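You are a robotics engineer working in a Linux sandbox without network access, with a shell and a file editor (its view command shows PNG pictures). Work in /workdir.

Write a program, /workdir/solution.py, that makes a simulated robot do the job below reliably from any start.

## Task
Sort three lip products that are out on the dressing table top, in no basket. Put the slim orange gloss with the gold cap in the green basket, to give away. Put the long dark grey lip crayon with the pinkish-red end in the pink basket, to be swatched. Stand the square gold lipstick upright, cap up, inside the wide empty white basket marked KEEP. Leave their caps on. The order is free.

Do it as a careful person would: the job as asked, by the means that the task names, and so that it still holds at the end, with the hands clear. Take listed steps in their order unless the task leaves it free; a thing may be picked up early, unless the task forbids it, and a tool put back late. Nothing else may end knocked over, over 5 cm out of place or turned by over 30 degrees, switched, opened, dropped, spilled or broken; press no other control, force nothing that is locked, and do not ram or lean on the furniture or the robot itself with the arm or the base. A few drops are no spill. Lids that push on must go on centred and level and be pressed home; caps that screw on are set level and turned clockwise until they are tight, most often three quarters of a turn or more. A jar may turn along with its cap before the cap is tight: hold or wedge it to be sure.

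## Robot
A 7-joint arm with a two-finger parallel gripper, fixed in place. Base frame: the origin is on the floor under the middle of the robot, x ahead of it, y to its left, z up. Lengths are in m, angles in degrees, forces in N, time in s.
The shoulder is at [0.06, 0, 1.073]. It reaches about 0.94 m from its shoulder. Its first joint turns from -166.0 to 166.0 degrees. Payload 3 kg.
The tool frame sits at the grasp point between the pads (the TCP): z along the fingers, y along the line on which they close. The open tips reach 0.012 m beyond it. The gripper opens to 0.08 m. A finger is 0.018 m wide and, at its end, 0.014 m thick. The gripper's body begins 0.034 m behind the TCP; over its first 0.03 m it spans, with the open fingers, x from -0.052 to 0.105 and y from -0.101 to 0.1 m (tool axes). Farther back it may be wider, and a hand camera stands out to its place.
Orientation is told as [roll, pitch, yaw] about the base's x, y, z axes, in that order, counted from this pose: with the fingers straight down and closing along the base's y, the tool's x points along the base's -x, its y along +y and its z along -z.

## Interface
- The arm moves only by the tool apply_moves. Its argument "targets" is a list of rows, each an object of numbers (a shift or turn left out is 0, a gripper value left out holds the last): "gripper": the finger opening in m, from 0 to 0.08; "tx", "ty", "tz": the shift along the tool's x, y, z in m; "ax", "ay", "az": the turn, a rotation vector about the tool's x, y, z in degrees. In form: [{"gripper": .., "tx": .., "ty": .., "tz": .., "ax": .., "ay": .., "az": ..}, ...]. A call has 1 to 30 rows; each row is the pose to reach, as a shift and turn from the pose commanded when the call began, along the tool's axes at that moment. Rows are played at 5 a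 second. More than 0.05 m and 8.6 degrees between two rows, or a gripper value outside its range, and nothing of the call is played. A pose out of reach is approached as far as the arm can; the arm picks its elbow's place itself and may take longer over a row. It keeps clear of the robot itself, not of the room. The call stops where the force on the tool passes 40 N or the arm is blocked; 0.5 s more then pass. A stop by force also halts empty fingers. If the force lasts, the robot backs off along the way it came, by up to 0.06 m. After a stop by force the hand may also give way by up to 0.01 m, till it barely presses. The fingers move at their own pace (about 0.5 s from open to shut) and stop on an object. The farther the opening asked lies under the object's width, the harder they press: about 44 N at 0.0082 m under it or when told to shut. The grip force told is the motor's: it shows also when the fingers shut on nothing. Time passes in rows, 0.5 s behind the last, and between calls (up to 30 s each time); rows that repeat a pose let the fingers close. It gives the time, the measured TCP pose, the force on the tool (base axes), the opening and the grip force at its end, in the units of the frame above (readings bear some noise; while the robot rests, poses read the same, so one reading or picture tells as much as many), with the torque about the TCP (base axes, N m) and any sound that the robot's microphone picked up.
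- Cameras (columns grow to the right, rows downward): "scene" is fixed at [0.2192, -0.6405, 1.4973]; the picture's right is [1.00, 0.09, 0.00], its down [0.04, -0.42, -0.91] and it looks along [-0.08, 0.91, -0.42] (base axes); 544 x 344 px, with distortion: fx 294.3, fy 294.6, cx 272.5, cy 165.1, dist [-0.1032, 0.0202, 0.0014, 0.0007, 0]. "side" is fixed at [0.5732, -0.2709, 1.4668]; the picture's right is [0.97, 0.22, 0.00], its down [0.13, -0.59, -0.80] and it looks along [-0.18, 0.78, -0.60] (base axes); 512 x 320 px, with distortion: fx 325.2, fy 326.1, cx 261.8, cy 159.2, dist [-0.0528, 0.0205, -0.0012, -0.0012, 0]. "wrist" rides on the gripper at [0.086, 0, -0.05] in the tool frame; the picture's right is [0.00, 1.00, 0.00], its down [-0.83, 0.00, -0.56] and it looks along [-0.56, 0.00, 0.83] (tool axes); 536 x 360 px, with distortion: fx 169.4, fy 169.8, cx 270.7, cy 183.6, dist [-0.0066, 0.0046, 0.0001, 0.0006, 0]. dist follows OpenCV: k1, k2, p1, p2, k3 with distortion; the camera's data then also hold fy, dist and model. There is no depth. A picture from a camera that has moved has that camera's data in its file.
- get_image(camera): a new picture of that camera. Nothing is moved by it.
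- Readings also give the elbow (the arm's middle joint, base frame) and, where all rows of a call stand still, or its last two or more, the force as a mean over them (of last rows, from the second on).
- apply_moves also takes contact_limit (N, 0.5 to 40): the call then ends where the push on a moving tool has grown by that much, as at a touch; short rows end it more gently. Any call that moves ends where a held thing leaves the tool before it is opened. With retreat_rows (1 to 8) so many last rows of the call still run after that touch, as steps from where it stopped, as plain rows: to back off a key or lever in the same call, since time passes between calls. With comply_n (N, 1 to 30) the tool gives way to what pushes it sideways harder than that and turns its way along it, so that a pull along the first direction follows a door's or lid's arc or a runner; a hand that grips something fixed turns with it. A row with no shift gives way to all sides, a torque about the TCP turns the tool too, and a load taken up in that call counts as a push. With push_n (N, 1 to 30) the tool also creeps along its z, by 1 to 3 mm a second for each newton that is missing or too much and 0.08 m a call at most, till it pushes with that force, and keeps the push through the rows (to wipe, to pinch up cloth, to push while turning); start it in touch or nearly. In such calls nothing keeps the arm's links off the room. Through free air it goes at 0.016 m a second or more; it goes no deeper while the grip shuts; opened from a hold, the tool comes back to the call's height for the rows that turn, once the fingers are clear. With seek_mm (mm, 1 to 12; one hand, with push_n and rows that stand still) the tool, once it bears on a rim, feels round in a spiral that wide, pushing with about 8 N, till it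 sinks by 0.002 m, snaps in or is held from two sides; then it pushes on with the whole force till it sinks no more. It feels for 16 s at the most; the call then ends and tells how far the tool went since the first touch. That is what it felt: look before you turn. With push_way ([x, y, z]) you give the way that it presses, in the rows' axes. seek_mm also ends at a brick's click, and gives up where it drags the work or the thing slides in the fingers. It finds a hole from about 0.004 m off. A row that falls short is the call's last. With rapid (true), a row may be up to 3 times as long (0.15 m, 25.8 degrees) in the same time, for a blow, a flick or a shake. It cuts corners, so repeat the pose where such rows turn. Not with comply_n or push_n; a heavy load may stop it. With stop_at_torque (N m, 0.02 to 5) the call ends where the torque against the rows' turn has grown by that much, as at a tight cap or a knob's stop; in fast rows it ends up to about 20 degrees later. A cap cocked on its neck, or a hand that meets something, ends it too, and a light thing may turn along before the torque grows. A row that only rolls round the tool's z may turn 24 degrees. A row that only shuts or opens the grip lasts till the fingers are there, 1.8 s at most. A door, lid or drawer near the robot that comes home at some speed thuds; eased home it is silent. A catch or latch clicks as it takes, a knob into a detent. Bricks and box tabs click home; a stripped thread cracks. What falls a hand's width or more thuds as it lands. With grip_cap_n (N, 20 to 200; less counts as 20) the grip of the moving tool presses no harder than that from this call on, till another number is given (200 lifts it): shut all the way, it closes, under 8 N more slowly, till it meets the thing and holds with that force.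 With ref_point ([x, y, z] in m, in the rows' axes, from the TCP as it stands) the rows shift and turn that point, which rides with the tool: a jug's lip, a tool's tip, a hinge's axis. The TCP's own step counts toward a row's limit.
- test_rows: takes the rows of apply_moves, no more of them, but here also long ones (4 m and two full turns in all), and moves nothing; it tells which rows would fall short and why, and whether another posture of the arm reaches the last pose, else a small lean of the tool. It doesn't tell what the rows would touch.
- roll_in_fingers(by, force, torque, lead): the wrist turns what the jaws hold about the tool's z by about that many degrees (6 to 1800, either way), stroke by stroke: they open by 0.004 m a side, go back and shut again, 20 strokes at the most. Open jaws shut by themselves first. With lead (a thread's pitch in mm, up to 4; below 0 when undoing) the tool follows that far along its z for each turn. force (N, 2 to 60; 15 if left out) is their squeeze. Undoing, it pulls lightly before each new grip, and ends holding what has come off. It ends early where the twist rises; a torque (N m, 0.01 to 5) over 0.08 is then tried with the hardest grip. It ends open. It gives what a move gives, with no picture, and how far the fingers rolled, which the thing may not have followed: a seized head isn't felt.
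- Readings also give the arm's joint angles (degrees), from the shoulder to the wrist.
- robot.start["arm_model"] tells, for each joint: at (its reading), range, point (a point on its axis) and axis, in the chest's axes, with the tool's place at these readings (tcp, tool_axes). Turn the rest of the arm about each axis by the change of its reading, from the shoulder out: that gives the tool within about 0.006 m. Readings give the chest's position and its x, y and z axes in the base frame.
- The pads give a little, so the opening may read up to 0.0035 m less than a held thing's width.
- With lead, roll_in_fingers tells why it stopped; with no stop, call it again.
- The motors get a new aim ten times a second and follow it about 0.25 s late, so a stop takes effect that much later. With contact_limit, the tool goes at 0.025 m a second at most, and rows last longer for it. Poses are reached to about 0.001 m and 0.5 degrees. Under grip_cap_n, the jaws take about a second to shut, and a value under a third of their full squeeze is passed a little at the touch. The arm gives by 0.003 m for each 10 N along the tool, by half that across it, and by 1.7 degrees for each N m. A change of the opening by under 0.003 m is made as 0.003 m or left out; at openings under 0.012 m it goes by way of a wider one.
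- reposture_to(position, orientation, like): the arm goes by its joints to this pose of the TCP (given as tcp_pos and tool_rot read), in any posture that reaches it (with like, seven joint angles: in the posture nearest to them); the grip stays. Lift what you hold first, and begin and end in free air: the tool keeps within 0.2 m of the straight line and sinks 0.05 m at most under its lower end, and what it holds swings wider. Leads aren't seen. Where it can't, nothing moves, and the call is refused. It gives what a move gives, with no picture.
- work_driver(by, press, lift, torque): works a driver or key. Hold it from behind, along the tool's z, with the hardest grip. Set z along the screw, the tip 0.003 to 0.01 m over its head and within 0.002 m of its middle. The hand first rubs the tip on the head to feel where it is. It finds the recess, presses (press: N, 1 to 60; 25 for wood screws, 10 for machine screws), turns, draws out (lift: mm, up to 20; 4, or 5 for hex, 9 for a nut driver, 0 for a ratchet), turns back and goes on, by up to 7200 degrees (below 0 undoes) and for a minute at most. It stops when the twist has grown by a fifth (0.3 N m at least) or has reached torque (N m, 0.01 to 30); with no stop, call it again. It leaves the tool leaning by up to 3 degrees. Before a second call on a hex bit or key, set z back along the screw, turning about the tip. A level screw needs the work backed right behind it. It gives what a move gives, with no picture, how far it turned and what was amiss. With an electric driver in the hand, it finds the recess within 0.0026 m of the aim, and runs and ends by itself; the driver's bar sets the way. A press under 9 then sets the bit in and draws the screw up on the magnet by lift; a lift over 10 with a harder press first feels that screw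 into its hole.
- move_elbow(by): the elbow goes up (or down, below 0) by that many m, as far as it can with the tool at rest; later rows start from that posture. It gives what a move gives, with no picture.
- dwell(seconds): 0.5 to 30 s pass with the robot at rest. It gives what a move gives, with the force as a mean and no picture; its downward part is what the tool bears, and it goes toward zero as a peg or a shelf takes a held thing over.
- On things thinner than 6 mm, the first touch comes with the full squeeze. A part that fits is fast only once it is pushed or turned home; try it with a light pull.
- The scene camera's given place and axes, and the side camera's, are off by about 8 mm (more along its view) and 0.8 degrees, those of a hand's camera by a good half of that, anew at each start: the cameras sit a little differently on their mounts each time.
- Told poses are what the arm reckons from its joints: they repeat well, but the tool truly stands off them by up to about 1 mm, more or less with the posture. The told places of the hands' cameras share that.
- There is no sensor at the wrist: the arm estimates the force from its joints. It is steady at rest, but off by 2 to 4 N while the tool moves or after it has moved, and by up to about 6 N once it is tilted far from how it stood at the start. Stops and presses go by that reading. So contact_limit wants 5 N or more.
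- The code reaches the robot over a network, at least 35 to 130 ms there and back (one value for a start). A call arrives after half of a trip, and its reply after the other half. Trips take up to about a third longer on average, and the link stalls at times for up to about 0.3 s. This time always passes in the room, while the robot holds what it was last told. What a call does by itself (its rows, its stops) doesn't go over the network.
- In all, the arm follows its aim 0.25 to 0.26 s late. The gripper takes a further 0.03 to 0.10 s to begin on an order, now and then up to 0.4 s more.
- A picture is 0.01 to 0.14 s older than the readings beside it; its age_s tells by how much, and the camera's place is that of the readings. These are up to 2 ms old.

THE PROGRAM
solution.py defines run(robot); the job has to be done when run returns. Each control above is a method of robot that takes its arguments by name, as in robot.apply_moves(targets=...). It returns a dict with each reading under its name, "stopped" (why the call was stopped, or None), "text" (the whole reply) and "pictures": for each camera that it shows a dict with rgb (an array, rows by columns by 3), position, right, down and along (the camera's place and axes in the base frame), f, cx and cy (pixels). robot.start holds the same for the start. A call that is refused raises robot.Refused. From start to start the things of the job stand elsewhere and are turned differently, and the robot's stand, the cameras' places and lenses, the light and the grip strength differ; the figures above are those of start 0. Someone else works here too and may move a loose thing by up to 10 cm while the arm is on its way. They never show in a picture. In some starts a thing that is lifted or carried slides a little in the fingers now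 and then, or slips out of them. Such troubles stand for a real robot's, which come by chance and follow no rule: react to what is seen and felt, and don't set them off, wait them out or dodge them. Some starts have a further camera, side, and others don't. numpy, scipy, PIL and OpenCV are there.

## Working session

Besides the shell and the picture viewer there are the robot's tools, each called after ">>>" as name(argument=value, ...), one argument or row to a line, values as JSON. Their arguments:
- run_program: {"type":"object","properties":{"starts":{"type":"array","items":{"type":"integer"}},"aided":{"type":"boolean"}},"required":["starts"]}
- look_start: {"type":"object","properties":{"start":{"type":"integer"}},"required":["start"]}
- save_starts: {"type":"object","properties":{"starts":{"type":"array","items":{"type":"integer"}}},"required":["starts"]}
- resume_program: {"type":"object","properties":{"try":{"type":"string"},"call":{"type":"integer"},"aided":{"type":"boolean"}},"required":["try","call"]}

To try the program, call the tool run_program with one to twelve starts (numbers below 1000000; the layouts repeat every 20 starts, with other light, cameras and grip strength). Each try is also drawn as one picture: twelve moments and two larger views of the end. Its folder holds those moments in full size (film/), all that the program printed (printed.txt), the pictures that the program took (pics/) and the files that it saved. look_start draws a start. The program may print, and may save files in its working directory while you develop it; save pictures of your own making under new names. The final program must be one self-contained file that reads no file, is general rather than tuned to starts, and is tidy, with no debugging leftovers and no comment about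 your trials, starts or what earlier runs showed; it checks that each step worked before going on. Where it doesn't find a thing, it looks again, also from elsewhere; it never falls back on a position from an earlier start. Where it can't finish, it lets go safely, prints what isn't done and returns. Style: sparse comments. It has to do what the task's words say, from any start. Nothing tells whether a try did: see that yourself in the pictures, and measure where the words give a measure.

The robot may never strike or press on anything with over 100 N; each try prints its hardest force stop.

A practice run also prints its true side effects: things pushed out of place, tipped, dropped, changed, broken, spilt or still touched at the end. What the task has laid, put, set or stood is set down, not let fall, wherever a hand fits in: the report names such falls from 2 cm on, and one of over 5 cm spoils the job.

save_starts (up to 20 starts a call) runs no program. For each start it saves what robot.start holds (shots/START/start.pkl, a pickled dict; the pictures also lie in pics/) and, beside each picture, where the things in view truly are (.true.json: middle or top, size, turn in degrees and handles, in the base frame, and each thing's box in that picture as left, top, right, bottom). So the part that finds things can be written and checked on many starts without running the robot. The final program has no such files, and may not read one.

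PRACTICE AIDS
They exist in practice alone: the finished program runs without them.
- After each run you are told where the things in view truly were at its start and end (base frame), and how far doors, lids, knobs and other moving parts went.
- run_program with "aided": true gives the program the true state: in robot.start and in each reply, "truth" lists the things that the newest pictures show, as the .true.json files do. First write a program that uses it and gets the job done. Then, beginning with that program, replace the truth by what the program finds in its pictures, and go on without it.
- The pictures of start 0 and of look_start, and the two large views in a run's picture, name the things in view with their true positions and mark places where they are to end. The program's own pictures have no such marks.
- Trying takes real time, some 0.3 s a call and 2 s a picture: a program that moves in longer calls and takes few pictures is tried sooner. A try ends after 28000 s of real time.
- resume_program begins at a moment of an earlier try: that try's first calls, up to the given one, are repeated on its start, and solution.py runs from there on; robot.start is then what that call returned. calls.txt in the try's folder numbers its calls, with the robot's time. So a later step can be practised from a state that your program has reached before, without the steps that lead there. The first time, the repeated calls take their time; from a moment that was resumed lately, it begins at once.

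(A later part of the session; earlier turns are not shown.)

>>> run_program(
  starts=[20,21,22,23,24,25,26,27,28,29],
  aided=true,
)

```text
start 20: the program ran to its end; ended at 31 s after 26 calls; force stops 0; side effects: none; picture: runs/006_start20/film.png
truly, at the start (base frame, m): lip gloss middle [0.259, 0.653, 0.757], turned -47.0 degrees; give away basket top [0.696, 0.327, 0.752], turned 19.0 degrees; lip crayon middle [0.345, 0.6, 0.757], turned -45.0 degrees; to swatch basket top [-0.019, 0.881, 0.752], turned 120.0 degrees; square lipstick middle [0.389, 0.502, 0.765], turned -45.0 degrees; keep basket top [0.529, 0.671, 0.752], turned -45.0 degrees; square lipstick cap middle [0.389, 0.502, 0.809], turned -45.0 degrees; give away basket middle [0.696, 0.327, 0.778], turned 19.0 degrees; lip crayon cap middle [0.373, 0.628, 0.757], turned -45.0 degrees
truly, at the end (base frame, m): lip gloss middle [0.259, 0.653, 0.757], turned -47.0 degrees; lip crayon middle [0.345, 0.6, 0.757], turned -45.0 degrees; to swatch basket top [-0.019, 0.881, 0.752], turned 120.0 degrees; square lipstick middle [0.389, 0.502, 0.765], turned -45.0 degrees; keep basket top [0.529, 0.671, 0.752], turned -45.0 degrees; to swatch basket middle [-0.019, 0.881, 0.778], turned 120.0 degrees; clear-topped lipstick cap middle [0.166, 0.959, 0.803], turned -41.0 degrees; lipstick twist barrel middle [0.166, 0.959, 0.8], turned to -0.0 degrees (shut 0.0, open 360.0); clear-topped lipstick cap middle [0.183, 0.946, 0.803], turned -41.0 degrees; lipstick twist barrel middle [0.183, 0.946, 0.8], turned to -0.0 degrees (shut 0.0, open 360.0); clear-topped lipstick cap middle [0.197, 0.933, 0.803], turned -41.0 degrees; lipstick twist barrel middle [0.197, 0.933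, 0.8], turned to -0.0 degrees (shut 0.0, open 360.0); round lip stain middle [0.138, 0.995, 0.801], turned 51.0 degrees; lipstick carton flap middle [0.219, 0.924, 0.832], turned to -0.0 degrees (shut 0.0, open 170.0); square lip stain wand cap middle [0.102, 1.017, 0.786], turned -131.0 degrees; patterned lip stain middle [0.11, 1.003, 0.772], turned 49.0 degrees
truly, parts that move: cooler door turns from 0 (shut) to 115 (open) degrees: 0 at the start, 0 to 0 on the way, 0 at the end; right unit top drawer slides from 0 (shut) to 400 (open) mm: 0 at the start, 0 to 0 on the way, 0 at the end; parcel scale tare button slides from 0 (shut) to 2 (open) mm: -0 at the start, -0 to -0 on the way, -0 at the end; lipstick carton flap turns from 0 (shut) to 170 (open) degrees: -0 at the start, -0 to -0 on the way, -0 at the end; lipstick carton flap turns from 0 (shut) to 170 (open) degrees: -0 at the start, -0 to -0 on the way, -0 at the end; right unit second drawer slides from 0 (shut) to 400 (open) mm: 0 at the start, 0 to 0 on the way, 0 at the end; make-up remover spray trigger turns from 0 (shut) to 20 (open) degrees: -0 at the start, -0 to -0 on the way, -0 at the end; lipstick carton flap turns from 0 (shut) to 170 (open) degrees: -0 at the start, -0 to -0 on the way, -0 at the end

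start 21: the program ran to its end; ended at 30 s after 26 calls; force stops 0; side effects: none; picture: runs/006_start21/film.png
truly, at the start (base frame, m): lip gloss middle [0.295, 0.689, 0.757], turned -47.0 degrees; give away basket top [0.635, 0.413, 0.752], turned -141.0 degrees; lip crayon middle [0.381, 0.636, 0.757], turned -45.0 degrees; to swatch basket top [0.167, 0.774, 0.752], turned -147.0 degrees; square lipstick middle [0.424, 0.537, 0.765], turned -45.0 degrees; keep basket top [0.564, 0.706, 0.752], turned -45.0 degrees; square lipstick cap middle [0.424, 0.537, 0.809], turned -45.0 degrees; give away basket middle [0.635, 0.413, 0.778], turned -141.0 degrees; lip crayon cap middle [0.408, 0.663, 0.757], turned -45.0 degrees; lip gloss wand cap middle [0.31, 0.702, 0.757], turned -47.0 degrees; keep basket middle [0.564, 0.706, 0.778], turned -45.0 degrees
truly, at the end (base frame, m): lip gloss middle [0.295, 0.689, 0.757], turned -47.0 degrees; lip crayon middle [0.381, 0.636, 0.757], turned -45.0 degrees; to swatch basket top [0.167, 0.774, 0.752], turned -147.0 degrees; square lipstick middle [0.424, 0.537, 0.765], turned -45.0 degrees; keep basket top [0.564, 0.706, 0.752], turned -45.0 degrees; to swatch basket middle [0.167, 0.774, 0.778], turned -147.0 degrees; lipstick carton flap middle [0.255, 0.959, 0.832], turned to -0.0 degrees (shut 0.0, open 170.0); lip gloss wand cap middle [0.31, 0.702, 0.757], turned -47.0 degrees; clear-topped lipstick cap middle [0.233, 0.969, 0.803], turned -41.0 degrees; round liquid lipstick middle [0.316, 0.88, 0.758], turned -94.0 degrees; lipstick carton middle [0.255, 0.959, 0.792], turned -41.0 degrees; clear-topped lipstick cap middle [0.219, 0.982, 0.803], turned -41.0 degrees; clear-topped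 lipstick cap middle [0.202, 0.995, 0.803], turned -41.0 degrees; lipstick carton flap middle [0.273, 0.98, 0.832], turned to -0.0 degrees (shut 0.0, open 170.0); clear-topped lipstick cap middle [0.233, 0.998, 0.803], turned -45.0 degrees; lipstick carton middle [0.273, 0.98, 0.792], turned -41.0 degrees
truly, parts that move: cooler door turns from 0 (shut) to 115 (open) degrees: 0 at the start, 0 to 0 on the way, 0 at the end; right unit top drawer slides from 0 (shut) to 400 (open) mm: 0 at the start, 0 to 0 on the way, 0 at the end; parcel scale tare button slides from 0 (shut) to 2 (open) mm: -0 at the start, -0 to -0 on the way, -0 at the end; lipstick carton flap turns from 0 (shut) to 170 (open) degrees: -0 at the start, -0 to -0 on the way, -0 at the end; lipstick carton flap turns from 0 (shut) to 170 (open) degrees: -0 at the start, -0 to -0 on the way, -0 at the end; right unit second drawer slides from 0 (shut) to 400 (open) mm: 0 at the start, 0 to 0 on the way, 0 at the end; lipstick carton flap turns from 0 (shut) to 170 (open) degrees: -0 at the start, -0 to -0 on the way, -0 at the end

start 22: the program ran to its end; ended at 33 s after 26 calls; force stops 0; side effects: none; picture: runs/006_start22/film.png
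truly, at the start (base frame, m): lip gloss middle [0.365, 0.618, 0.757], turned -47.0 degrees; give away basket top [0.645, 0.246, 0.752], turned 138.0 degrees; lip crayon middle [0.452, 0.565, 0.757], turned -45.0 degrees; to swatch basket top [0.168, 0.759, 0.752], turned -31.0 degrees; square lipstick middle [0.495, 0.467, 0.765], turned -45.0 degrees; keep basket top [0.635, 0.635, 0.752], turned -45.0 degrees; square lipstick cap middle [0.495, 0.467, 0.809], turned -45.0 degrees; lip crayon cap middle [0.479, 0.592, 0.757], turned -45.0 degrees; lip gloss wand cap middle [0.38, 0.632, 0.757], turned -47.0 degrees
truly, at the end (base frame, m): lip gloss middle [0.365, 0.618, 0.757], turned -47.0 degrees; give away basket top [0.645, 0.246, 0.752], turned 138.0 degrees; lip crayon middle [0.452, 0.565, 0.757], turned -45.0 degrees; to swatch basket top [0.168, 0.759, 0.752], turned -31.0 degrees; square lipstick middle [0.495, 0.467, 0.765], turned -45.0 degrees; keep basket top [0.635, 0.635, 0.752], turned -45.0 degrees; to swatch basket middle [0.168, 0.759, 0.778], turned -31.0 degrees; clear-topped lipstick cap middle [0.303, 0.898, 0.803], turned -41.0 degrees; clear-topped lipstick cap middle [0.289, 0.911, 0.803], turned -41.0 degrees; lipstick carton flap middle [0.326, 0.889, 0.832], turned to -0.0 degrees (shut 0.0, open 170.0); clear-topped lipstick cap middle [0.273, 0.924, 0.803], turned -41.0 degrees; lipstick twist barrel middle [0.303, 0.898, 0.8], turned to -0.0 degrees (shut 0.0, open 360.0); lipstick twist barrel middle [0.289, 0.911, 0.8], turned to -0.0 degrees (shut 0.0, open 360.0); lipstick twist barrel middle [0.273, 0.924, 0.8], turned to -0.0 degrees (shut 0.0, open 360.0); lipstick carton middle [0.326, 0.889, 0.792], turned -41.0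 degrees; clear-topped lipstick middle [0.303, 0.898, 0.766], turned -41.0 degrees
truly, parts that move: lipstick carton flap turns from 0 (shut) to 170 (open) degrees: -0 at the start, -0 to -0 on the way, -0 at the end; lipstick carton flap turns from 0 (shut) to 170 (open) degrees: -0 at the start, -0 to -0 on the way, -0 at the end; parcel scale tare button slides from 0 (shut) to 2 (open) mm: -0 at the start, -0 to -0 on the way, -0 at the end; cooler door turns from 0 (shut) to 115 (open) degrees: 0 at the start, 0 to 0 on the way, 0 at the end; right unit top drawer slides from 0 (shut) to 400 (open) mm: 0 at the start, 0 to 0 on the way, 0 at the end; lipstick carton flap turns from 0 (shut) to 170 (open) degrees: -0 at the start, -0 to -0 on the way, -0 at the end; lipstick twist barrel turns from 0 (shut) to 360 (open) degrees: -0 at the start, -0 to -0 on the way, -0 at the end; lipstick twist barrel turns from 0 (shut) to 360 (open) degrees: -0 at the start, -0 to -0 on the way, -0 at the end

start 23: the program ran to its end; ended at 31 s after 26 calls; force stops 0; side effects: none; picture: runs/006_start23/film.png
truly, at the start (base frame, m): lip gloss middle [0.259, 0.653, 0.757], turned -47.0 degrees; give away basket top [0.74, 0.372, 0.752], turned -49.0 degrees; lip crayon middle [0.345, 0.6, 0.757], turned -45.0 degrees; to swatch basket top [0.092, 0.774, 0.752], turned 2.0 degrees; square lipstick middle [0.389, 0.502, 0.765], turned -45.0 degrees; keep basket top [0.529, 0.671, 0.752], turned -45.0 degrees; to swatch basket middle [0.092, 0.774, 0.778], turned 2.0 degrees
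truly, at the end (base frame, m): lip gloss middle [0.259, 0.653, 0.757], turned -47.0 degrees; give away basket top [0.74, 0.372, 0.752], turned -49.0 degrees; lip crayon middle [0.345, 0.6, 0.757], turned -45.0 degrees; to swatch basket top [0.092, 0.774, 0.752], turned 2.0 degrees; square lipstick middle [0.389, 0.502, 0.765], turned -45.0 degrees; keep basket top [0.529, 0.671, 0.752], turned -45.0 degrees; to swatch basket middle [0.092, 0.774, 0.778], turned 2.0 degrees; lipstick carton flap middle [0.219, 0.924, 0.832], turned to -0.0 degrees (shut 0.0, open 170.0); clear-topped lipstick cap middle [0.197, 0.933, 0.803], turned -41.0 degrees; clear-topped lipstick cap middle [0.183, 0.946, 0.803], turned -41.0 degrees; lipstick twist barrel middle [0.183, 0.946, 0.8], turned to -0.0 degrees (shut 0.0, open 360.0); clear-topped lipstick cap middle [0.166, 0.959, 0.803], turned -41.0 degrees; lipstick twist barrel middle [0.166, 0.959, 0.8], turned to -0.0 degrees (shut 0.0, open 360.0); lipstick carton middle [0.219, 0.924, 0.792], turned -41.0 degrees; clear-topped lipstick middle [0.197, 0.933, 0.766], turned -41.0 degrees; clear-topped lipstick middle [0.183, 0.946, 0.766], turned -41.0 degrees
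truly, parts that move: lipstick carton flap turns from 0 (shut) to 170 (open) degrees: -0 at the start, -0 to -0 on the way, -0 at the end; lipstick carton flap turns from 0 (shut) to 170 (open) degrees: -0 at the start, -0 to -0 on the way, -0 at the end; parcel scale tare button slides from 0 (shut) to 2 (open) mm: -0 at the start, -0 to -0 on the way, -0 at the end; cooler door turns from 0 (shut) to 115 (open) degrees: 0 at the start, 0 to 0 on the way, 0 at the end; make-up remover spray trigger turns from 0 (shut) to 20 (open) degrees: -0 at the start, -0 to -0 on the way, -0 at the end; lipstick carton flap turns from 0 (shut) to 170 (open) degrees: -0 at the start, -0 to -0 on the way, -0 at the end; lipstick twist barrel turns from 0 (shut) to 360 (open) degrees: -0 at the start, -0 to -0 on the way, -0 at the end; lipstick twist barrel turns from 0 (shut) to 360 (open) degrees: -0 at the start, -0 to -0 on the way, -0 at the end

start 24: the program ran to its end; ended at 33 s after 26 calls; force stops 0; side effects: none; picture: runs/006_start24/film.png
truly, at the start (base frame, m): lip gloss middle [0.295, 0.618, 0.757], turned -47.0 degrees; give away basket top [0.722, 0.353, 0.752], turned 49.0 degrees; lip crayon middle [0.381, 0.565, 0.757], turned -45.0 degrees; to swatch basket top [0.034, 0.734, 0.752], turned 133.0 degrees; square lipstick middle [0.424, 0.467, 0.765], turned -45.0 degrees; keep basket top [0.564, 0.635, 0.752], turned -45.0 degrees
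truly, at the end (base frame, m): lip gloss middle [0.295, 0.618, 0.757], turned -47.0 degrees; give away basket top [0.722, 0.353, 0.752], turned 49.0 degrees; lip crayon middle [0.381, 0.565, 0.757], turned -45.0 degrees; to swatch basket top [0.034, 0.734, 0.752], turned 133.0 degrees; square lipstick middle [0.424, 0.467, 0.765], turned -45.0 degrees; keep basket top [0.564, 0.635, 0.752], turned -45.0 degrees; to swatch basket middle [0.034, 0.734, 0.778], turned 133.0 degrees; clear-topped lipstick cap middle [0.201, 0.924, 0.803], turned -41.0 degrees; lipstick twist barrel middle [0.201, 0.924, 0.8], turned to -0.0 degrees (shut 0.0, open 360.0); clear-topped lipstick cap middle [0.218, 0.911, 0.803], turned -41.0 degrees; lipstick twist barrel middle [0.218, 0.911, 0.8], turned to -0.0 degrees (shut 0.0, open 360.0); clear-topped lipstick cap middle [0.232, 0.898, 0.803], turned -41.0 degrees; lipstick carton flap middle [0.255, 0.889, 0.832], turned to -0.0 degrees (shut 0.0, open 170.0); round lip stain middle [0.173, 0.96, 0.801], turned 51.0 degrees; square lip stain wand cap middle [0.138, 0.981, 0.786], turned -131.0 degrees; clear-topped lipstick middle [0.201, 0.924, 0.766], turned -41.0 degrees
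truly, parts that move: cooler door turns from 0 (shut) to 115 (open) degrees: 0 at the start, 0 to 0 on the way, 0 at the end; right unit top drawer slides from 0 (shut) to 400 (open) mm: 0 at the start, 0 to 0 on the way, 0 at the end; parcel scale tare button slides from 0 (shut) to 2 (open) mm: -0 at the start, -0 to -0 on the way, -0 at the end; lipstick carton flap turns from 0 (shut) to 170 (open) degrees: -0 at the start, -0 to -0 on the way, -0 at the end; lipstick carton flap turns from 0 (shut) to 170 (open) degrees: -0 at the start, -0 to -0 on the way, -0 at the end; lipstick carton flap turns from 0 (shut) to 170 (open) degrees: -0 at the start, -0 to -0 on the way, -0 at the end; lipstick twist barrel turns from 0 (shut) to 360 (open) degrees: -0 at the start, -0 to -0 on the way, -0 at the end; lipstick twist barrel turns from 0 (shut) to 360 (open) degrees: -0 at the start, -0 to -0 on the way, -0 at the end

start 25: the program ran to its end; ended at 31 s after 26 calls; force stops 0; side effects: none; picture: runs/006_start25/film.png
truly, at the start (base frame, m): lip gloss middle [0.259, 0.653, 0.757], turned -47.0 degrees; lip crayon middle [0.346, 0.6, 0.757], turned -45.0 degrees; to swatch basket top [0.077, 0.742, 0.752], turned 130.0 degrees; square lipstick middle [0.389, 0.502, 0.765], turned -45.0 degrees; keep basket top [0.529, 0.67, 0.752], turned -45.0 degrees; to swatch basket middle [0.077, 0.742, 0.778], turned 130.0 degrees; square lipstick cap middle [0.389, 0.502, 0.809], turned -45.0 degrees
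truly, at the end (base frame, m): lip gloss middle [0.259, 0.653, 0.757], turned -47.0 degrees; lip crayon middle [0.346, 0.6, 0.757], turned -45.0 degrees; to swatch basket top [0.077, 0.742, 0.752], turned 130.0 degrees; square lipstick middle [0.389, 0.502, 0.765], turned -45.0 degrees; keep basket top [0.529, 0.67, 0.752], turned -45.0 degrees; to swatch basket middle [0.077, 0.742, 0.778], turned 130.0 degrees; lipstick carton flap middle [0.22, 0.924, 0.832], turned to -0.0 degrees (shut 0.0, open 170.0); clear-topped lipstick cap middle [0.197, 0.933, 0.803], turned -41.0 degrees; lipstick twist barrel middle [0.197, 0.933, 0.8], turned to -0.0 degrees (shut 0.0, open 360.0); clear-topped lipstick cap middle [0.183, 0.946, 0.803], turned -41.0 degrees; lipstick twist barrel middle [0.183, 0.946, 0.8], turned to -0.0 degrees (shut 0.0, open 360.0); clear-topped lipstick cap middle [0.166, 0.959, 0.803], turned -41.0 degrees; lipstick carton middle [0.22, 0.924, 0.792], turned -41.0 degrees; clear-topped lipstick middle [0.197, 0.933, 0.766], turned -41.0 degrees; lip gloss wand cap middle [0.274, 0.667, 0.757], turned -47.0 degrees; round liquid lipstick middle [0.281, 0.844, 0.758], turned -94.0 degrees
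truly, parts that move: lipstick carton flap turns from 0 (shut) to 170 (open) degrees: -0 at the start, -0 to -0 on the way, -0 at the end; lipstick carton flap turns from 0 (shut) to 170 (open) degrees: -0 at the start, -0 to -0 on the way, -0 at the end; parcel scale tare button slides from 0 (shut) to 2 (open) mm: -0 at the start, -0 to -0 on the way, -0 at the end; cooler door turns from 0 (shut) to 115 (open) degrees: 0 at the start, 0 to 0 on the way, 0 at the end; right unit top drawer slides from 0 (shut) to 400 (open) mm: 0 at the start, 0 to 0 on the way, 0 at the end; make-up remover spray trigger turns from 0 (shut) to 20 (open) degrees: -0 at the start, -0 to -0 on the way, -0 at the end; lipstick carton flap turns from 0 (shut) to 170 (open) degrees: -0 at the start, -0 to -0 on the way, -0 at the end; lipstick twist barrel turns from 0 (shut) to 360 (open) degrees: -0 at the start, -0 to -0 on the way, -0 at the end

start 26: the program ran to its end; ended at 33 s after 26 calls; force stops 0; side effects: none; picture: runs/006_start26/film.png
truly, at the start (base frame, m): lip gloss middle [0.259, 0.583, 0.757], turned -47.0 degrees; give away basket top [0.661, 0.268, 0.752], turned 18.0 degrees; lip crayon middle [0.346, 0.529, 0.757], turned -45.0 degrees; to swatch basket top [0.093, 0.677, 0.752], turned 119.0 degrees; square lipstick middle [0.389, 0.431, 0.765], turned -45.0 degrees; keep basket top [0.529, 0.6, 0.752], turned -45.0 degrees; give away basket middle [0.661, 0.268, 0.778], turned 18.0 degrees; square lipstick cap middle [0.389, 0.431, 0.809], turned -45.0 degrees
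truly, at the end (base frame, m): lip gloss middle [0.259, 0.583, 0.757], turned -47.0 degrees; lip crayon middle [0.346, 0.529, 0.757], turned -45.0 degrees; to swatch basket top [0.093, 0.677, 0.752], turned 119.0 degrees; square lipstick middle [0.389, 0.431, 0.765], turned -45.0 degrees; keep basket top [0.529, 0.6, 0.752], turned -45.0 degrees; to swatch basket middle [0.093, 0.677, 0.778], turned 119.0 degrees; lipstick carton flap middle [0.22, 0.853, 0.832], turned to -0.0 degrees (shut 0.0, open 170.0); clear-topped lipstick cap middle [0.197, 0.862, 0.803], turned -41.0 degrees; clear-topped lipstick cap middle [0.183, 0.875, 0.803], turned -41.0 degrees; lipstick carton middle [0.22, 0.853, 0.792], turned -41.0 degrees; clear-topped lipstick cap middle [0.166, 0.889, 0.803], turned -41.0 degrees; round liquid lipstick middle [0.281, 0.774, 0.758], turned -94.0 degrees; clear-topped lipstick middle [0.197, 0.862, 0.766], turned -41.0 degrees; lip gloss wand cap middle [0.274, 0.596, 0.757], turned -47.0 degrees; clear-topped lipstick middle [0.183, 0.875, 0.766], turned -41.0 degrees; lipstick carton flap middle [0.237, 0.873, 0.832], turned to -0.0 degrees (shut 0.0, open 170.0)
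truly, parts that move: cooler door turns from 0 (shut) to 115 (open) degrees: 0 at the start, 0 to 0 on the way, 0 at the end; right unit top drawer slides from 0 (shut) to 400 (open) mm: 0 at the start, 0 to 0 on the way, 0 at the end; parcel scale tare button slides from 0 (shut) to 2 (open) mm: -0 at the start, -0 to -0 on the way, -0 at the end; make-up remover spray trigger turns from 0 (shut) to 20 (open) degrees: -0 at the start, -0 to -0 on the way, -0 at the end; lipstick carton flap turns from 0 (shut) to 170 (open) degrees: -0 at the start, -0 to -0 on the way, -0 at the end; lipstick carton flap turns from 0 (shut) to 170 (open) degrees: -0 at the start, -0 to -0 on the way, -0 at the end; lipstick twist barrel turns from 0 (shut) to 360 (open) degrees: -0 at the start, -0 to -0 on the way, -0 at the end; lipstick twist barrel turns from 0 (shut) to 360 (open) degrees: -0 at the start, -0 to -0 on the way, -0 at the end

start 27: the program ran to its end; ended at 29 s after 26 calls; force stops 0; side effects: none; picture: runs/006_start27/film.png
truly, at the start (base frame, m): lip gloss middle [0.259, 0.583, 0.757], turned -47.0 degrees; give away basket top [0.625, 0.264, 0.752], turned 8.0 degrees; lip crayon middle [0.346, 0.529, 0.757], turned -45.0 degrees; to swatch basket top [0.059, 0.727, 0.752], turned 25.0 degrees; square lipstick middle [0.389, 0.431, 0.765], turned -45.0 degrees; keep basket top [0.529, 0.6, 0.752], turned -45.0 degrees; to swatch basket middle [0.059, 0.727, 0.778], turned 25.0 degrees; lip gloss wand cap middle [0.274, 0.596, 0.757], turned -47.0 degrees; square lipstick cap middle [0.389, 0.431, 0.809], turned -45.0 degrees; lipstick carton flap middle [0.22, 0.853, 0.832], turned to -0.0 degrees (shut 0.0, open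 170.0); lip crayon cap middle [0.373, 0.557, 0.757], turned -45.0 degrees; round liquid lipstick middle [0.281, 0.774, 0.758], turned -94.0 degrees; clear-topped lipstick cap middle [0.197, 0.862, 0.803], turned -41.0 degrees; clear-topped lipstick cap middle [0.183, 0.875, 0.803], turned -41.0 degrees; lipstick carton middle [0.22, 0.853, 0.792], turned -41.0 degrees; clear-topped lipstick cap middle [0.166, 0.889, 0.803], turned -41.0 degrees
truly, at the end (base frame, m): lip gloss middle [0.259, 0.583, 0.757], turned -47.0 degrees; give away basket top [0.625, 0.264, 0.752], turned 8.0 degrees; lip crayon middle [0.346, 0.529, 0.757], turned -45.0 degrees; to swatch basket top [0.059, 0.727, 0.752], turned 25.0 degrees; square lipstick middle [0.389, 0.431, 0.765], turned -45.0 degrees; keep basket top [0.529, 0.6, 0.752], turned -45.0 degrees; to swatch basket middle [0.059, 0.727, 0.778], turned 25.0 degrees; clear-topped lipstick cap middle [0.183, 0.875, 0.803], turned -41.0 degrees; clear-topped lipstick cap middle [0.197, 0.862, 0.803], turned -41.0 degrees; clear-topped lipstick cap middle [0.166, 0.889, 0.803], turned -41.0 degrees; lipstick carton flap middle [0.22, 0.853, 0.832], turned to -0.0 degrees (shut 0.0, open 170.0); lipstick carton middle [0.22, 0.853, 0.792], turned -41.0 degrees; clear-topped lipstick middle [0.183, 0.875, 0.766], turned -41.0 degrees; clear-topped lipstick middle [0.197, 0.862, 0.766], turned -41.0 degrees; clear-topped lipstick middle [0.166, 0.889, 0.766], turned -41.0 degrees; clear-topped lipstick cap middle [0.197, 0.892, 0.803], turned -45.0 degrees
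truly, parts that move: lipstick carton flap turns from 0 (shut) to 170 (open) degrees: -0 at the start, -0 to -0 on the way, -0 at the end; lipstick carton flap turns from 0 (shut) to 170 (open) degrees: -0 at the start, -0 to -0 on the way, -0 at the end; lipstick carton flap turns from 0 (shut) to 170 (open) degrees: -0 at the start, -0 to -0 on the way, -0 at the end; parcel scale tare button slides from 0 (shut) to 2 (open) mm: -0 at the start, -0 to -0 on the way, -0 at the end; cooler door turns from 0 (shut) to 115 (open) degrees: 0 at the start, 0 to 0 on the way, 0 at the end; make-up remover spray trigger turns from 0 (shut) to 20 (open) degrees: -0 at the start, -0 to -0 on the way, -0 at the end

start 28: the program ran to its end; ended at 30 s after 26 calls; force stops 0; side effects: none; picture: runs/006_start28/film.png
truly, at the start (base frame, m): lip gloss middle [0.33, 0.654, 0.757], turned -47.0 degrees; give away basket top [0.643, 0.333, 0.752], turned -39.0 degrees; lip crayon middle [0.416, 0.6, 0.757], turned -45.0 degrees; to swatch basket top [0.13, 0.829, 0.752], turned 112.0 degrees; square lipstick middle [0.459, 0.502, 0.765], turned -45.0 degrees; keep basket top [0.599, 0.671, 0.752], turned -45.0 degrees; square lipstick cap middle [0.459, 0.502, 0.809], turned -45.0 degrees; lip gloss wand cap middle [0.345, 0.667, 0.757], turned -47.0 degrees
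truly, at the end (base frame, m): lip gloss middle [0.33, 0.654, 0.757], turned -47.0 degrees; give away basket top [0.643, 0.333, 0.752], turned -39.0 degrees; lip crayon middle [0.416, 0.6, 0.757], turned -45.0 degrees; to swatch basket top [0.13, 0.829, 0.752], turned 112.0 degrees; square lipstick middle [0.459, 0.502, 0.765], turned -45.0 degrees; keep basket top [0.599, 0.671, 0.752], turned -45.0 degrees; to swatch basket middle [0.13, 0.829, 0.778], turned 112.0 degrees; clear-topped lipstick cap middle [0.268, 0.933, 0.803], turned -41.0 degrees; clear-topped lipstick cap middle [0.254, 0.946, 0.803], turned -41.0 degrees; lipstick carton flap middle [0.29, 0.924, 0.832], turned to -0.0 degrees (shut 0.0, open 170.0); clear-topped lipstick cap middle [0.237, 0.959, 0.803], turned -41.0 degrees; lipstick carton middle [0.29, 0.924, 0.792], turned -41.0 degrees; clear-topped lipstick middle [0.268, 0.933, 0.766], turned -41.0 degrees; clear-topped lipstick middle [0.254, 0.946, 0.766], turned -41.0 degrees; clear-topped lipstick middle [0.237, 0.959, 0.766], turned -41.0 degrees; clear-topped lipstick cap middle [0.268, 0.962, 0.803], turned -45.0 degrees
truly, parts that move: lipstick carton flap turns from 0 (shut) to 170 (open) degrees: -0 at the start, -0 to -0 on the way, -0 at the end; lipstick carton flap turns from 0 (shut) to 170 (open) degrees: -0 at the start, -0 to -0 on the way, -0 at the end; lipstick carton flap turns from 0 (shut) to 170 (open) degrees: -0 at the start, -0 to -0 on the way, -0 at the end; parcel scale tare button slides from 0 (shut) to 2 (open) mm: -0 at the start, -0 to -0 on the way, -0 at the end; cooler door turns from 0 (shut) to 115 (open) degrees: 0 at the start, 0 to 0 on the way, 0 at the end; right unit top drawer slides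 from 0 (shut) to 400 (open) mm: 0 at the start, 0 to 0 on the way, 0 at the end; right unit second drawer slides from 0 (shut) to 400 (open) mm: 0 at the start, 0 to 0 on the way, 0 at the end; lipstick twist barrel turns from 0 (shut) to 360 (open) degrees: -0 at the start, -0 to -0 on the way, -0 at the end

start 29: the program ran to its end; ended at 33 s after 26 calls; force stops 0; side effects: none; picture: runs/006_start29/film.png
truly, at the start (base frame, m): lip gloss middle [0.365, 0.618, 0.757], turned -47.0 degrees; give away basket top [0.747, 0.22, 0.752], turned 65.0 degrees; lip crayon middle [0.451, 0.565, 0.757], turned -45.0 degrees; to swatch basket top [0.149, 0.767, 0.752], turned -1.0 degrees; square lipstick middle [0.495, 0.467, 0.765], turned -45.0 degrees; keep basket top [0.674, 0.523, 0.752], turned 113.0 degrees; square lipstick cap middle [0.495, 0.467, 0.809], turned -45.0 degrees; lip crayon cap middle [0.479, 0.593, 0.757], turned -45.0 degrees; lip gloss wand cap middle [0.38, 0.632, 0.757], turned -47.0 degrees
truly, at the end (base frame, m): lip gloss middle [0.365, 0.618, 0.757], turned -47.0 degrees; give away basket top [0.747, 0.22, 0.752], turned 65.0 degrees; lip crayon middle [0.451, 0.565, 0.757], turned -45.0 degrees; to swatch basket top [0.149, 0.767, 0.752], turned -1.0 degrees; square lipstick middle [0.495, 0.467, 0.765], turned -45.0 degrees; keep basket top [0.674, 0.523, 0.752], turned 113.0 degrees; to swatch basket middle [0.149, 0.767, 0.778], turned -1.0 degrees; clear-topped lipstick cap middle [0.272, 0.924, 0.803], turned -41.0 degrees; clear-topped lipstick cap middle [0.289, 0.911, 0.803], turned -41.0 degrees; clear-topped lipstick cap middle [0.303, 0.898, 0.803], turned -41.0 degrees; lipstick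 carton flap middle [0.326, 0.889, 0.832], turned to -0.0 degrees (shut 0.0, open 170.0); round lip stain middle [0.244, 0.96, 0.801], turned 51.0 degrees; clear-topped lipstick middle [0.272, 0.924, 0.766], turned -41.0 degrees; clear-topped lipstick middle [0.289, 0.911, 0.766], turned -41.0 degrees; square lip stain wand cap middle [0.209, 0.981, 0.786], turned -131.0 degrees; lipstick carton middle [0.326, 0.889, 0.792], turned -41.0 degrees
truly, parts that move: cooler door turns from 0 (shut) to 115 (open) degrees: 0 at the start, 0 to 0 on the way, 0 at the end; right unit top drawer slides from 0 (shut) to 400 (open) mm: 0 at the start, 0 to 0 on the way, 0 at the end; parcel scale tare button slides from 0 (shut) to 2 (open) mm: -0 at the start, -0 to -0 on the way, -0 at the end; lipstick carton flap turns from 0 (shut) to 170 (open) degrees: -0 at the start, -0 to -0 on the way, -0 at the end; lipstick carton flap turns from 0 (shut) to 170 (open) degrees: -0 at the start, -0 to -0 on the way, -0 at the end; right unit second drawer slides from 0 (shut) to 400 (open) mm: 0 at the start, 0 to 0 on the way, 0 at the end; lipstick carton flap turns from 0 (shut) to 170 (open) degrees: -0 at the start, -0 to -0 on the way, -0 at the end
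```

```bash
cd /workdir
cat > dev/calib.py <<'EOF'
import pickle, glob, time, cv2, numpy as np
from scipy.spatial.transform import Rotation as Rot
from scipy.optimize import least_squares
np.set_printoptions(precision=2, suppress=True, linewidth=200)

class View:
    def __init__(s, pic):
        s.rgb = pic['rgb']
        s.K = np.array([[pic['f'], 0, pic['cx']], [0, pic.get('fy', pic['f']), pic['cy']], [0, 0, 1.0]])
        s.dist = np.array(pic.get('dist', np.zeros(5)), float)
        s.R0 = Rot.from_matrix(np.c_[pic['right'], pic['down'], pic['along']]).as_matrix()
        s.c0 = np.array(pic['position'], float)
        s.mount(np.zeros(6))
    def mount(s, m):
        s.R = s.R0 @ Rot.from_rotvec(m[3:]).as_matrix(); s.c = s.c0 + s.R0 @ m[:3]
    def project(s, P):
        Q = (P - s.c) @ s.R
        z = np.maximum(Q[..., 2], 1e-3)
        x, y = np.clip(Q[..., 0] / z, -2.5, 2.5), np.clip(Q[..., 1] / z, -2.5, 2.5)
        k1, k2, p1, p2, k3 = s.dist; r = x*x + y*y; g = 1 + r*(k1 + r*(k2 + r*k3))
        return np.stack([s.K[0,0]*(x*g + 2*p1*x*y + p2*(r + 2*x*x)) + s.K[0,2], s.K[1,1]*(y*g + p1*(r + 2*y*y) + 2*p2*x*y) + s.K[1,2]], -1)

def calibrate(views, verbose=False):
    sift = cv2.SIFT_create(3000, contrastThreshold=0.015, enable_precise_upscale=True)
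    F = []
    for v in views:
        g = cv2.cvtColor(v.rgb, cv2.COLOR_RGB2GRAY)
        g = np.clip(g * (170 / np.percentile(g, 80)), 0, 255).astype(np.uint8)
        k, d = sift.detectAndCompute(g, None)
        px = np.array([p.pt for p in k])
        n = cv2.undistortPoints(px[:, None], v.K, v.dist)[:, 0]
        n = np.c_[n, np.ones(len(n))]
        F.append((px, n, np.sqrt(d / d.sum(1, keepdims=True))))
    pairs = []
    for i in range(len(views)):
        for j in range(i):
            S = F[i][2] @ F[j][2].T
            b = S.argmax(1); top = np.sqrt(np.maximum(2 - 2*np.partition(S, -2, 1)[:, -2:], 0))
            ok = (top[:, 1] < 0.8*top[:, 0]) & (S.argmax(0)[b] == np.arange(len(b))) & (np.linalg.norm(F[i][0] - F[j][0][b], axis=1) > 4)
            pairs.append([i, j, F[i][1][ok], F[j][1][b[ok]]])
    def res(m):
        out = []
        for v in views: v.mount(m)
        for i, j, a, b in pairs:
            A, B = views[i], views[j]
            t = B.c - A.c
            E = A.R.T @ np.cross(np.eye(3), t) @ B.R
            la, lb = b @ E.T, a @ E
            out.append((a*la).sum(1) / np.sqrt((la[:, :2]**2).sum(1) + (lb[:, :2]**2).sum(1)) * A.K[0, 0])
        return np.concatenate(out)
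    m = np.zeros(6); sig = np.array([.005, .005, .008, .008, .008, .008])
    for sc in (3, 1, 0.4):
        r = least_squares(lambda m: np.r_[res(m), 0.3*m/sig], m, loss='cauchy', f_scale=sc, x_scale=sig); m = r.x
    e = res(m)
    if verbose: print(len(e), (abs(e) < 0.8).sum(), np.median(abs(e)), np.sqrt(np.diag(np.linalg.inv(r.jac.T @ r.jac)))*0.3*np.r_[1e3,1e3,1e3,57,57,57])
    return m

if __name__ == '__main__':
    M = {}
    for f in sorted(glob.glob('runs/006_*/log.pkl')):
        L = pickle.load(open(f, 'rb')); t = time.time()
        V = [View(o['pictures']['wrist']) for o in L]
        m = calibrate(V[:6], True); m2 = calibrate(V)
        M[f] = m
        print(f, m[:3]*1e3, np.degrees(m[3:]), '|', m2[:3]*1e3, np.degrees(m2[3:]))
    pickle.dump(M, open('dev/mounts.pkl', 'wb'))
EOF
time python3 dev/calib.py
```

```text
753 425 0.42369948702184584 [0.38 0.8  1.07 0.04 0.02 0.03]
runs/006_start20/log.pkl [ -1.8    0.37 -17.61] [-0.08  0.24 -0.38] | [ -2.22  -0.9  -14.85] [-0.14  0.23 -0.31]
1265 901 0.21469699636181516 [0.45 0.61 0.82 0.02 0.02 0.02]
runs/006_start21/log.pkl [ 0.06 -1.42 -3.28] [-0.    0.31 -0.51] | [-0.23  0.   -4.47] [ 0.07  0.33 -0.54]
871 504 0.42619866154355995 [0.14 0.68 0.69 0.03 0.01 0.02]
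runs/006_start22/log.pkl [-1.36 -6.33  4.96] [ 0.04 -0.04 -0.39] | [-1.69 -3.6   2.6 ] [ 0.15 -0.01 -0.42]
776 393 0.7614868454644163 [0.34 0.8  0.78 0.04 0.02 0.02]
runs/006_start23/log.pkl [ 0.59 -2.19 17.64] [0.28 0.12 0.15] | [ 1.1   0.7  14.37] [0.37 0.1  0.06]
524 174 6.919981267671313 [0.37 0.92 1.16 0.06 0.03 0.04]
runs/006_start24/log.pkl [  1.95  -3.95 -11.13] [-0.46 -0.08 -0.01] | [  3.61  -0.42 -14.58] [-0.39 -0.15 -0.07]
973 605 0.3332932318685909 [0.34 0.47 0.79 0.02 0.01 0.02]
runs/006_start25/log.pkl [ 3.93 -3.78 -1.57] [0.07 0.07 0.6 ] | [ 3.88 -2.87 -2.64] [0.11 0.1  0.55]
583 115 17.214437984026716 [0.21 0.53 0.69 0.06 0.04 0.04]
runs/006_start26/log.pkl [ -7.53 -17.1    3.63] [-0.17  1.02  0.4 ] | [  0.82  -3.71 -11.19] [-0.05  0.47  0.04]
724 354 0.9469498812319366 [0.34 0.75 0.95 0.04 0.02 0.03]
runs/006_start27/log.pkl [-0.46 -1.08 -1.81] [ 0.08 -0.    0.75] | [ 0.6   2.26 -6.18] [ 0.13 -0.04  0.67]
592 164 9.81802027062723 [0.1  0.17 0.54 0.06 0.02 0.03]
runs/006_start28/log.pkl [-0.81 -7.58  2.28] [ 0.06 -0.3   0.15] | [-1.83 -1.57 -1.49] [ 0.22 -0.19  0.04]
1167 703 0.37798678568150423 [0.43 0.66 0.78 0.03 0.02 0.02]
runs/006_start29/log.pkl [ 5.04  0.53 -2.37] [-0.27  0.48  0.23] | [ 3.84 -1.4   0.24] [-0.27  0.51  0.26]
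real	0m43.325s
user	1m15.447s
sys	0m1.689s
```

```bash
cd /workdir && python3 -c "
import pickle,cv2,numpy as np
ims=[]
for s,i in ((20,8),(23,8),(26,8),(28,6)):
    L=pickle.load(open(f'runs/006_start{s}/log.pkl','rb'))
    im=L[i]['pictures']['wrist']['rgb'][200:360,70:470,::-1]
    ims.append(cv2.resize(im,None,fx=2,fy=2,interpolation=cv2.INTER_CUBIC))
L=pickle.load(open('runs/004_start0/log.pkl','rb'))
for i in (2,5): ims.append(cv2.resize(L[i]['pictures']['wrist']['rgb'][200:360,70:470,::-1],None,fx=2,fy=2,interpolation=cv2.INTER_CUBIC))
cv2.imwrite('/tmp/a.png',np.vstack([np.hstack(ims[i:i+2]) for i in (0,2,4)]))"
```

```text
(no output)
```

View /tmp/a.png

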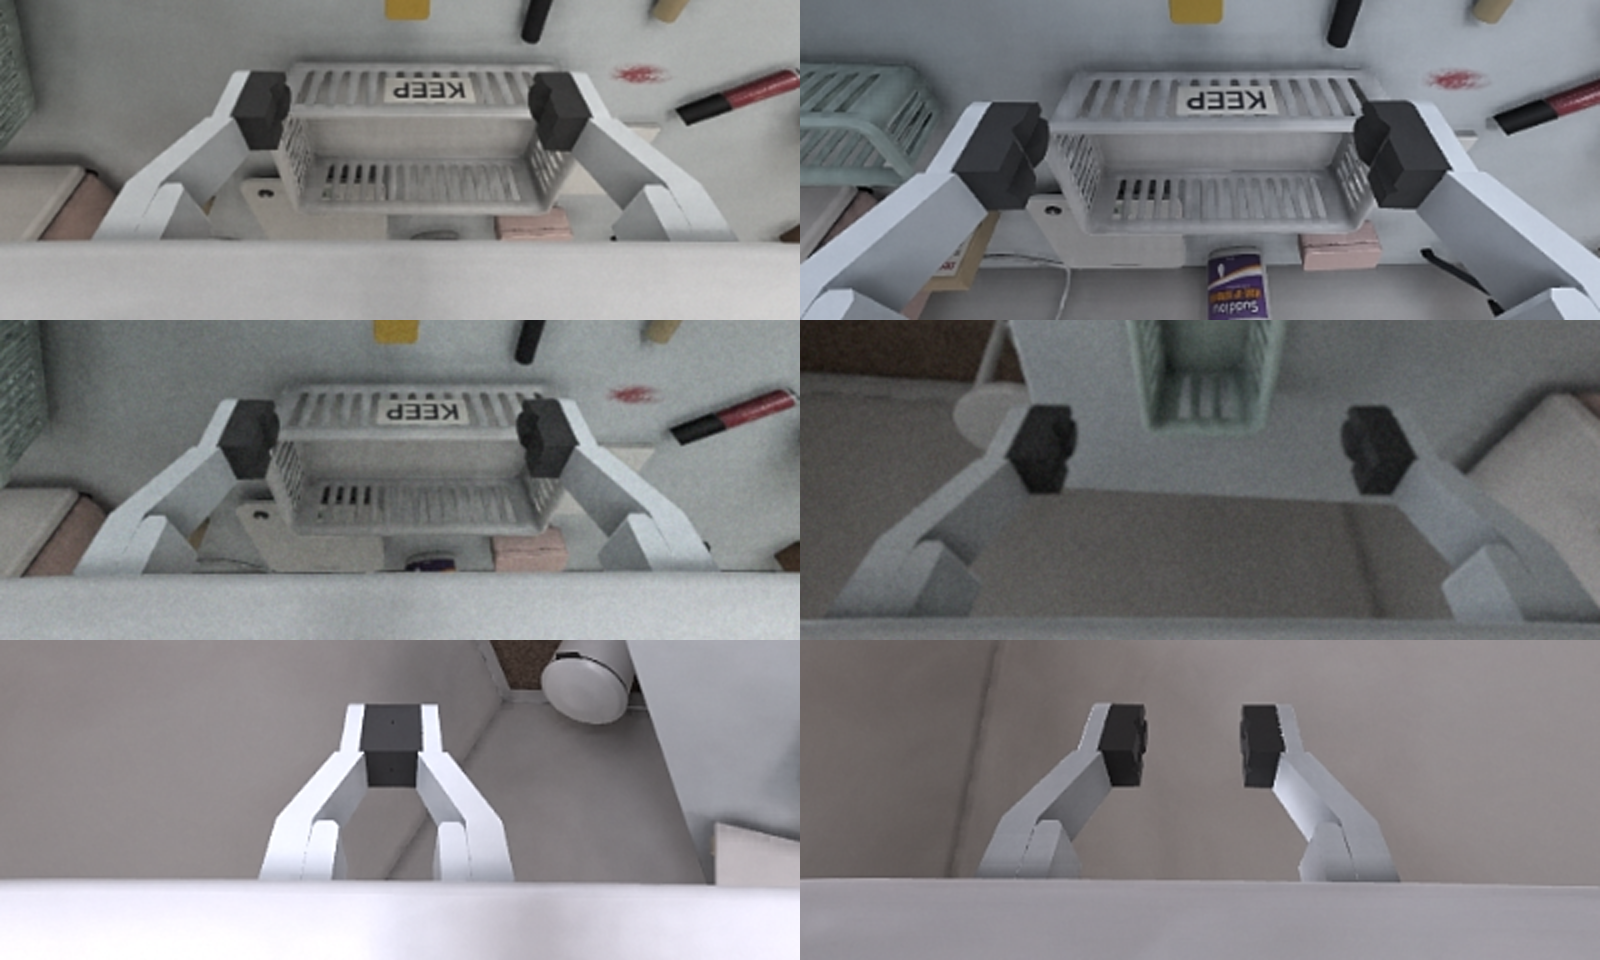

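```bash
cd /workdir && cat > dev/calib2.py <<'EOF'
import sys; sys.path.insert(0, 'dev')
from calib import *
from scipy import ndimage as ndi

def pad_pixels(views, guess):
    G = [cv2.GaussianBlur(cv2.cvtColor(v.rgb, cv2.COLOR_RGB2GRAY).astype('f4'), (0, 0), 0.7) for v in views]
    g = np.max([x / np.percentile(x, 80) for x in G], 0)
    out = []
    for u in guess:
        box = np.zeros(g.shape, bool); x, y = np.round(u).astype(int)
        box[max(y - 55, 0):y + 55, max(x - 55, 0):x + 55] = True
        lo, hi = np.percentile(g[box], [3, 60])
        lab, n = ndi.label(ndi.binary_opening(box & (g < (lo + hi) / 2), iterations=2))
        k = 1 + np.argmax(np.bincount(lab.ravel())[1:])
        yy, xx = np.nonzero(ndi.binary_fill_holes(lab == k))
        out.append([xx.mean(), yy.mean(), len(xx)])
    return np.array(out)

def matches(views):
    sift = cv2.SIFT_create(3000, contrastThreshold=0.015, enable_precise_upscale=True)
    F = []
    for v in views:
        g = cv2.cvtColor(v.rgb, cv2.COLOR_RGB2GRAY)
        g = np.clip(g * (170 / np.percentile(g, 80)), 0, 255).astype(np.uint8)
        k, d = sift.detectAndCompute(g, None)
        px = np.array([p.pt for p in k])
        n = cv2.undistortPoints(px[:, None], v.K, v.dist)[:, 0]
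        F.append((px, np.c_[n, np.ones(len(n))], np.sqrt(d / d.sum(1, keepdims=True))))
    pairs = []
    for i in range(len(views)):
        for j in range(i):
            S = F[i][2] @ F[j][2].T
            b = S.argmax(1); top = np.sqrt(np.maximum(2 - 2*np.partition(S, -2, 1)[:, -2:], 0))
            ok = (top[:, 1] < 0.8*top[:, 0]) & (S.argmax(0)[b] == np.arange(len(b))) & (np.linalg.norm(F[i][0] - F[j][0][b], axis=1) > 4)
            pairs.append([i, j, F[i][1][ok], F[j][1][b[ok]]])
    return pairs

def fit(views, pairs, pads, px, wpad=3):
    def res(m):
        out = []
        for v in views: v.mount(m)
        for i, j, a, b in pairs:
            A, B = views[i], views[j]
            E = A.R.T @ np.cross(np.eye(3), B.c - A.c) @ B.R
            la, lb = b @ E.T, a @ E
            out.append((a*la).sum(1) / np.sqrt((la[:, :2]**2).sum(1) + (lb[:, :2]**2).sum(1)) * A.K[0, 0])
        return np.concatenate(out)
    def pres(m):
        out = []
        for v, P in zip(views, pads): v.mount(m); out.append(v.project(P) - px)
        return np.mean(out, 0).ravel()
    m = np.zeros(6); sig = np.array([.005, .005, .008, .008, .008, .008])
    m = least_squares(lambda m: np.r_[pres(m)*3, m/sig], m, x_scale=sig).x
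    for sc in (3, 2, 1, 0.6, 0.5, 0.5, 0.5):
        w = 1 / (1 + (res(m)/sc)**2) * 0.5 / sc
        m = least_squares(lambda m: np.r_[w*res(m), wpad*pres(m), 0.3*m/sig], m, x_scale=sig).x
    e = res(m)
    return m, (abs(e) < 0.8).sum(), pres(m)

if __name__ == '__main__':
    M = {}; D = []
    for f in sorted(glob.glob('runs/006_*/log.pkl')):
        L = pickle.load(open(f, 'rb'))
        V = [View(o['pictures']['wrist']) for o in L]
        pad = lambda o: o['p'] + np.array([[0, -o['w']/2 - .0045, .003], [0, o['w']/2 + .0045, .003]]) @ o['R'].T
        P = [pad(o) for o in L]
        px = pad_pixels(V[:6], V[0].project(P[0]))
        pairs = matches(V)
        m0, n0, r0 = fit(V, pairs, P, px[:, :2], 0.01)
        m, n, r = fit(V[:6], [p for p in pairs if p[0] < 6], P[:6], px[:, :2], 10)
        M[f] = m
        print(f[9:16], px[:, 2], m0[:3]*1e3, np.degrees(m0[3:]), n0, r0, '|', m[:3]*1e3, np.degrees(m[3:]), n, r)
    pickle.dump(M, open('dev/mounts.pkl', 'wb'))
EOF
time python3 dev/calib2.py
```

```text
start20 [ 889. 1022.] [ -2.35  -1.03 -14.63] [-0.15  0.24 -0.3 ] 1002 [ 0.18 -3.   -4.6  -4.09] | [ -3.82  -1.04 -11.6 ] [ 0.31  0.24 -0.6 ] 370 [-0.01  0.12 -0.   -0.12]
start21 [1091. 1139.] [-0.25 -0.14 -4.42] [ 0.05  0.33 -0.53] 1590 [-0.71 -7.1  -7.07 -6.95] | [-2.28 -2.61 -0.58] [-0.01  0.39 -0.46] 901 [-0.01  0.1  -0.   -0.1 ]
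start22 [1242. 1335.] [-1.72 -3.46  2.43] [ 0.14 -0.   -0.42] 1105 [ 0.43 -2.   -2.36 -2.26] | [-2.21 -3.98  3.96] [ 0.13  0.   -0.44] 501 [-0.    0.06 -0.   -0.06]
start23 [1842. 1868.] [ 1.33  0.85 14.  ] [0.37 0.1  0.06] 981 [ 0.54 -4.18 -4.94 -3.95] | [ 0.23  0.07 16.16] [0.35 0.15 0.09] 395 [-0.    0.04 -0.   -0.04]
start24 [880. 946.] [  2.63  -1.18 -13.62] [-0.39 -0.09 -0.07] 555 [ 0.32 -3.94 -5.33 -5.4 ] | [ -0.13  -1.66 -10.01] [ 0.07  0.14 -0.69] 96 [-0.    0.04 -0.   -0.04]
start25 [1196. 1168.] [ 3.93 -2.78 -2.86] [0.1  0.11 0.55] 1471 [ 1.19 -4.71 -4.88 -5.49] | [ 3.   -3.58  0.55] [0.32 0.04 0.4 ] 558 [-0.01  0.14 -0.01 -0.14]
start26 [901. 904.] [  0.77  -3.66 -11.27] [-0.06  0.49  0.03] 623 [-0.62 -1.55 -2.3  -2.08] | [ -0.46  -3.98 -10.11] [ 0.08  0.54 -0.19] 135 [-0.    0.03 -0.   -0.03]
start27 [ 979. 1042.] [ 0.67  2.48 -6.12] [ 0.14 -0.04  0.67] 872 [ 0.38 -1.98 -2.48 -3.11] | [ 0.68  1.92 -4.31] [ 0.19 -0.32  0.38] 293 [-0.    0.04 -0.   -0.04]
start28 [1126. 1239.] [-1.92 -1.3  -0.76] [ 0.25 -0.19  0.05] 648 [ 2.69 -2.83 -1.93 -3.34] | [-1.54 -1.84  1.9 ] [ 0.3  -0.21 -0.1 ] 159 [ 0.    0.03 -0.   -0.03]
start29 [1279. 1239.] [ 3.97 -1.28  0.06] [-0.26  0.51  0.26] 1576 [-1.1  -7.8  -9.46 -7.82] | [ 0.65 -3.52  4.64] [-0.32  0.62  0.26] 688 [-0.    0.17 -0.01 -0.17]
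real	0m44.658s
user	1m13.754s
sys	0m2.799s
```

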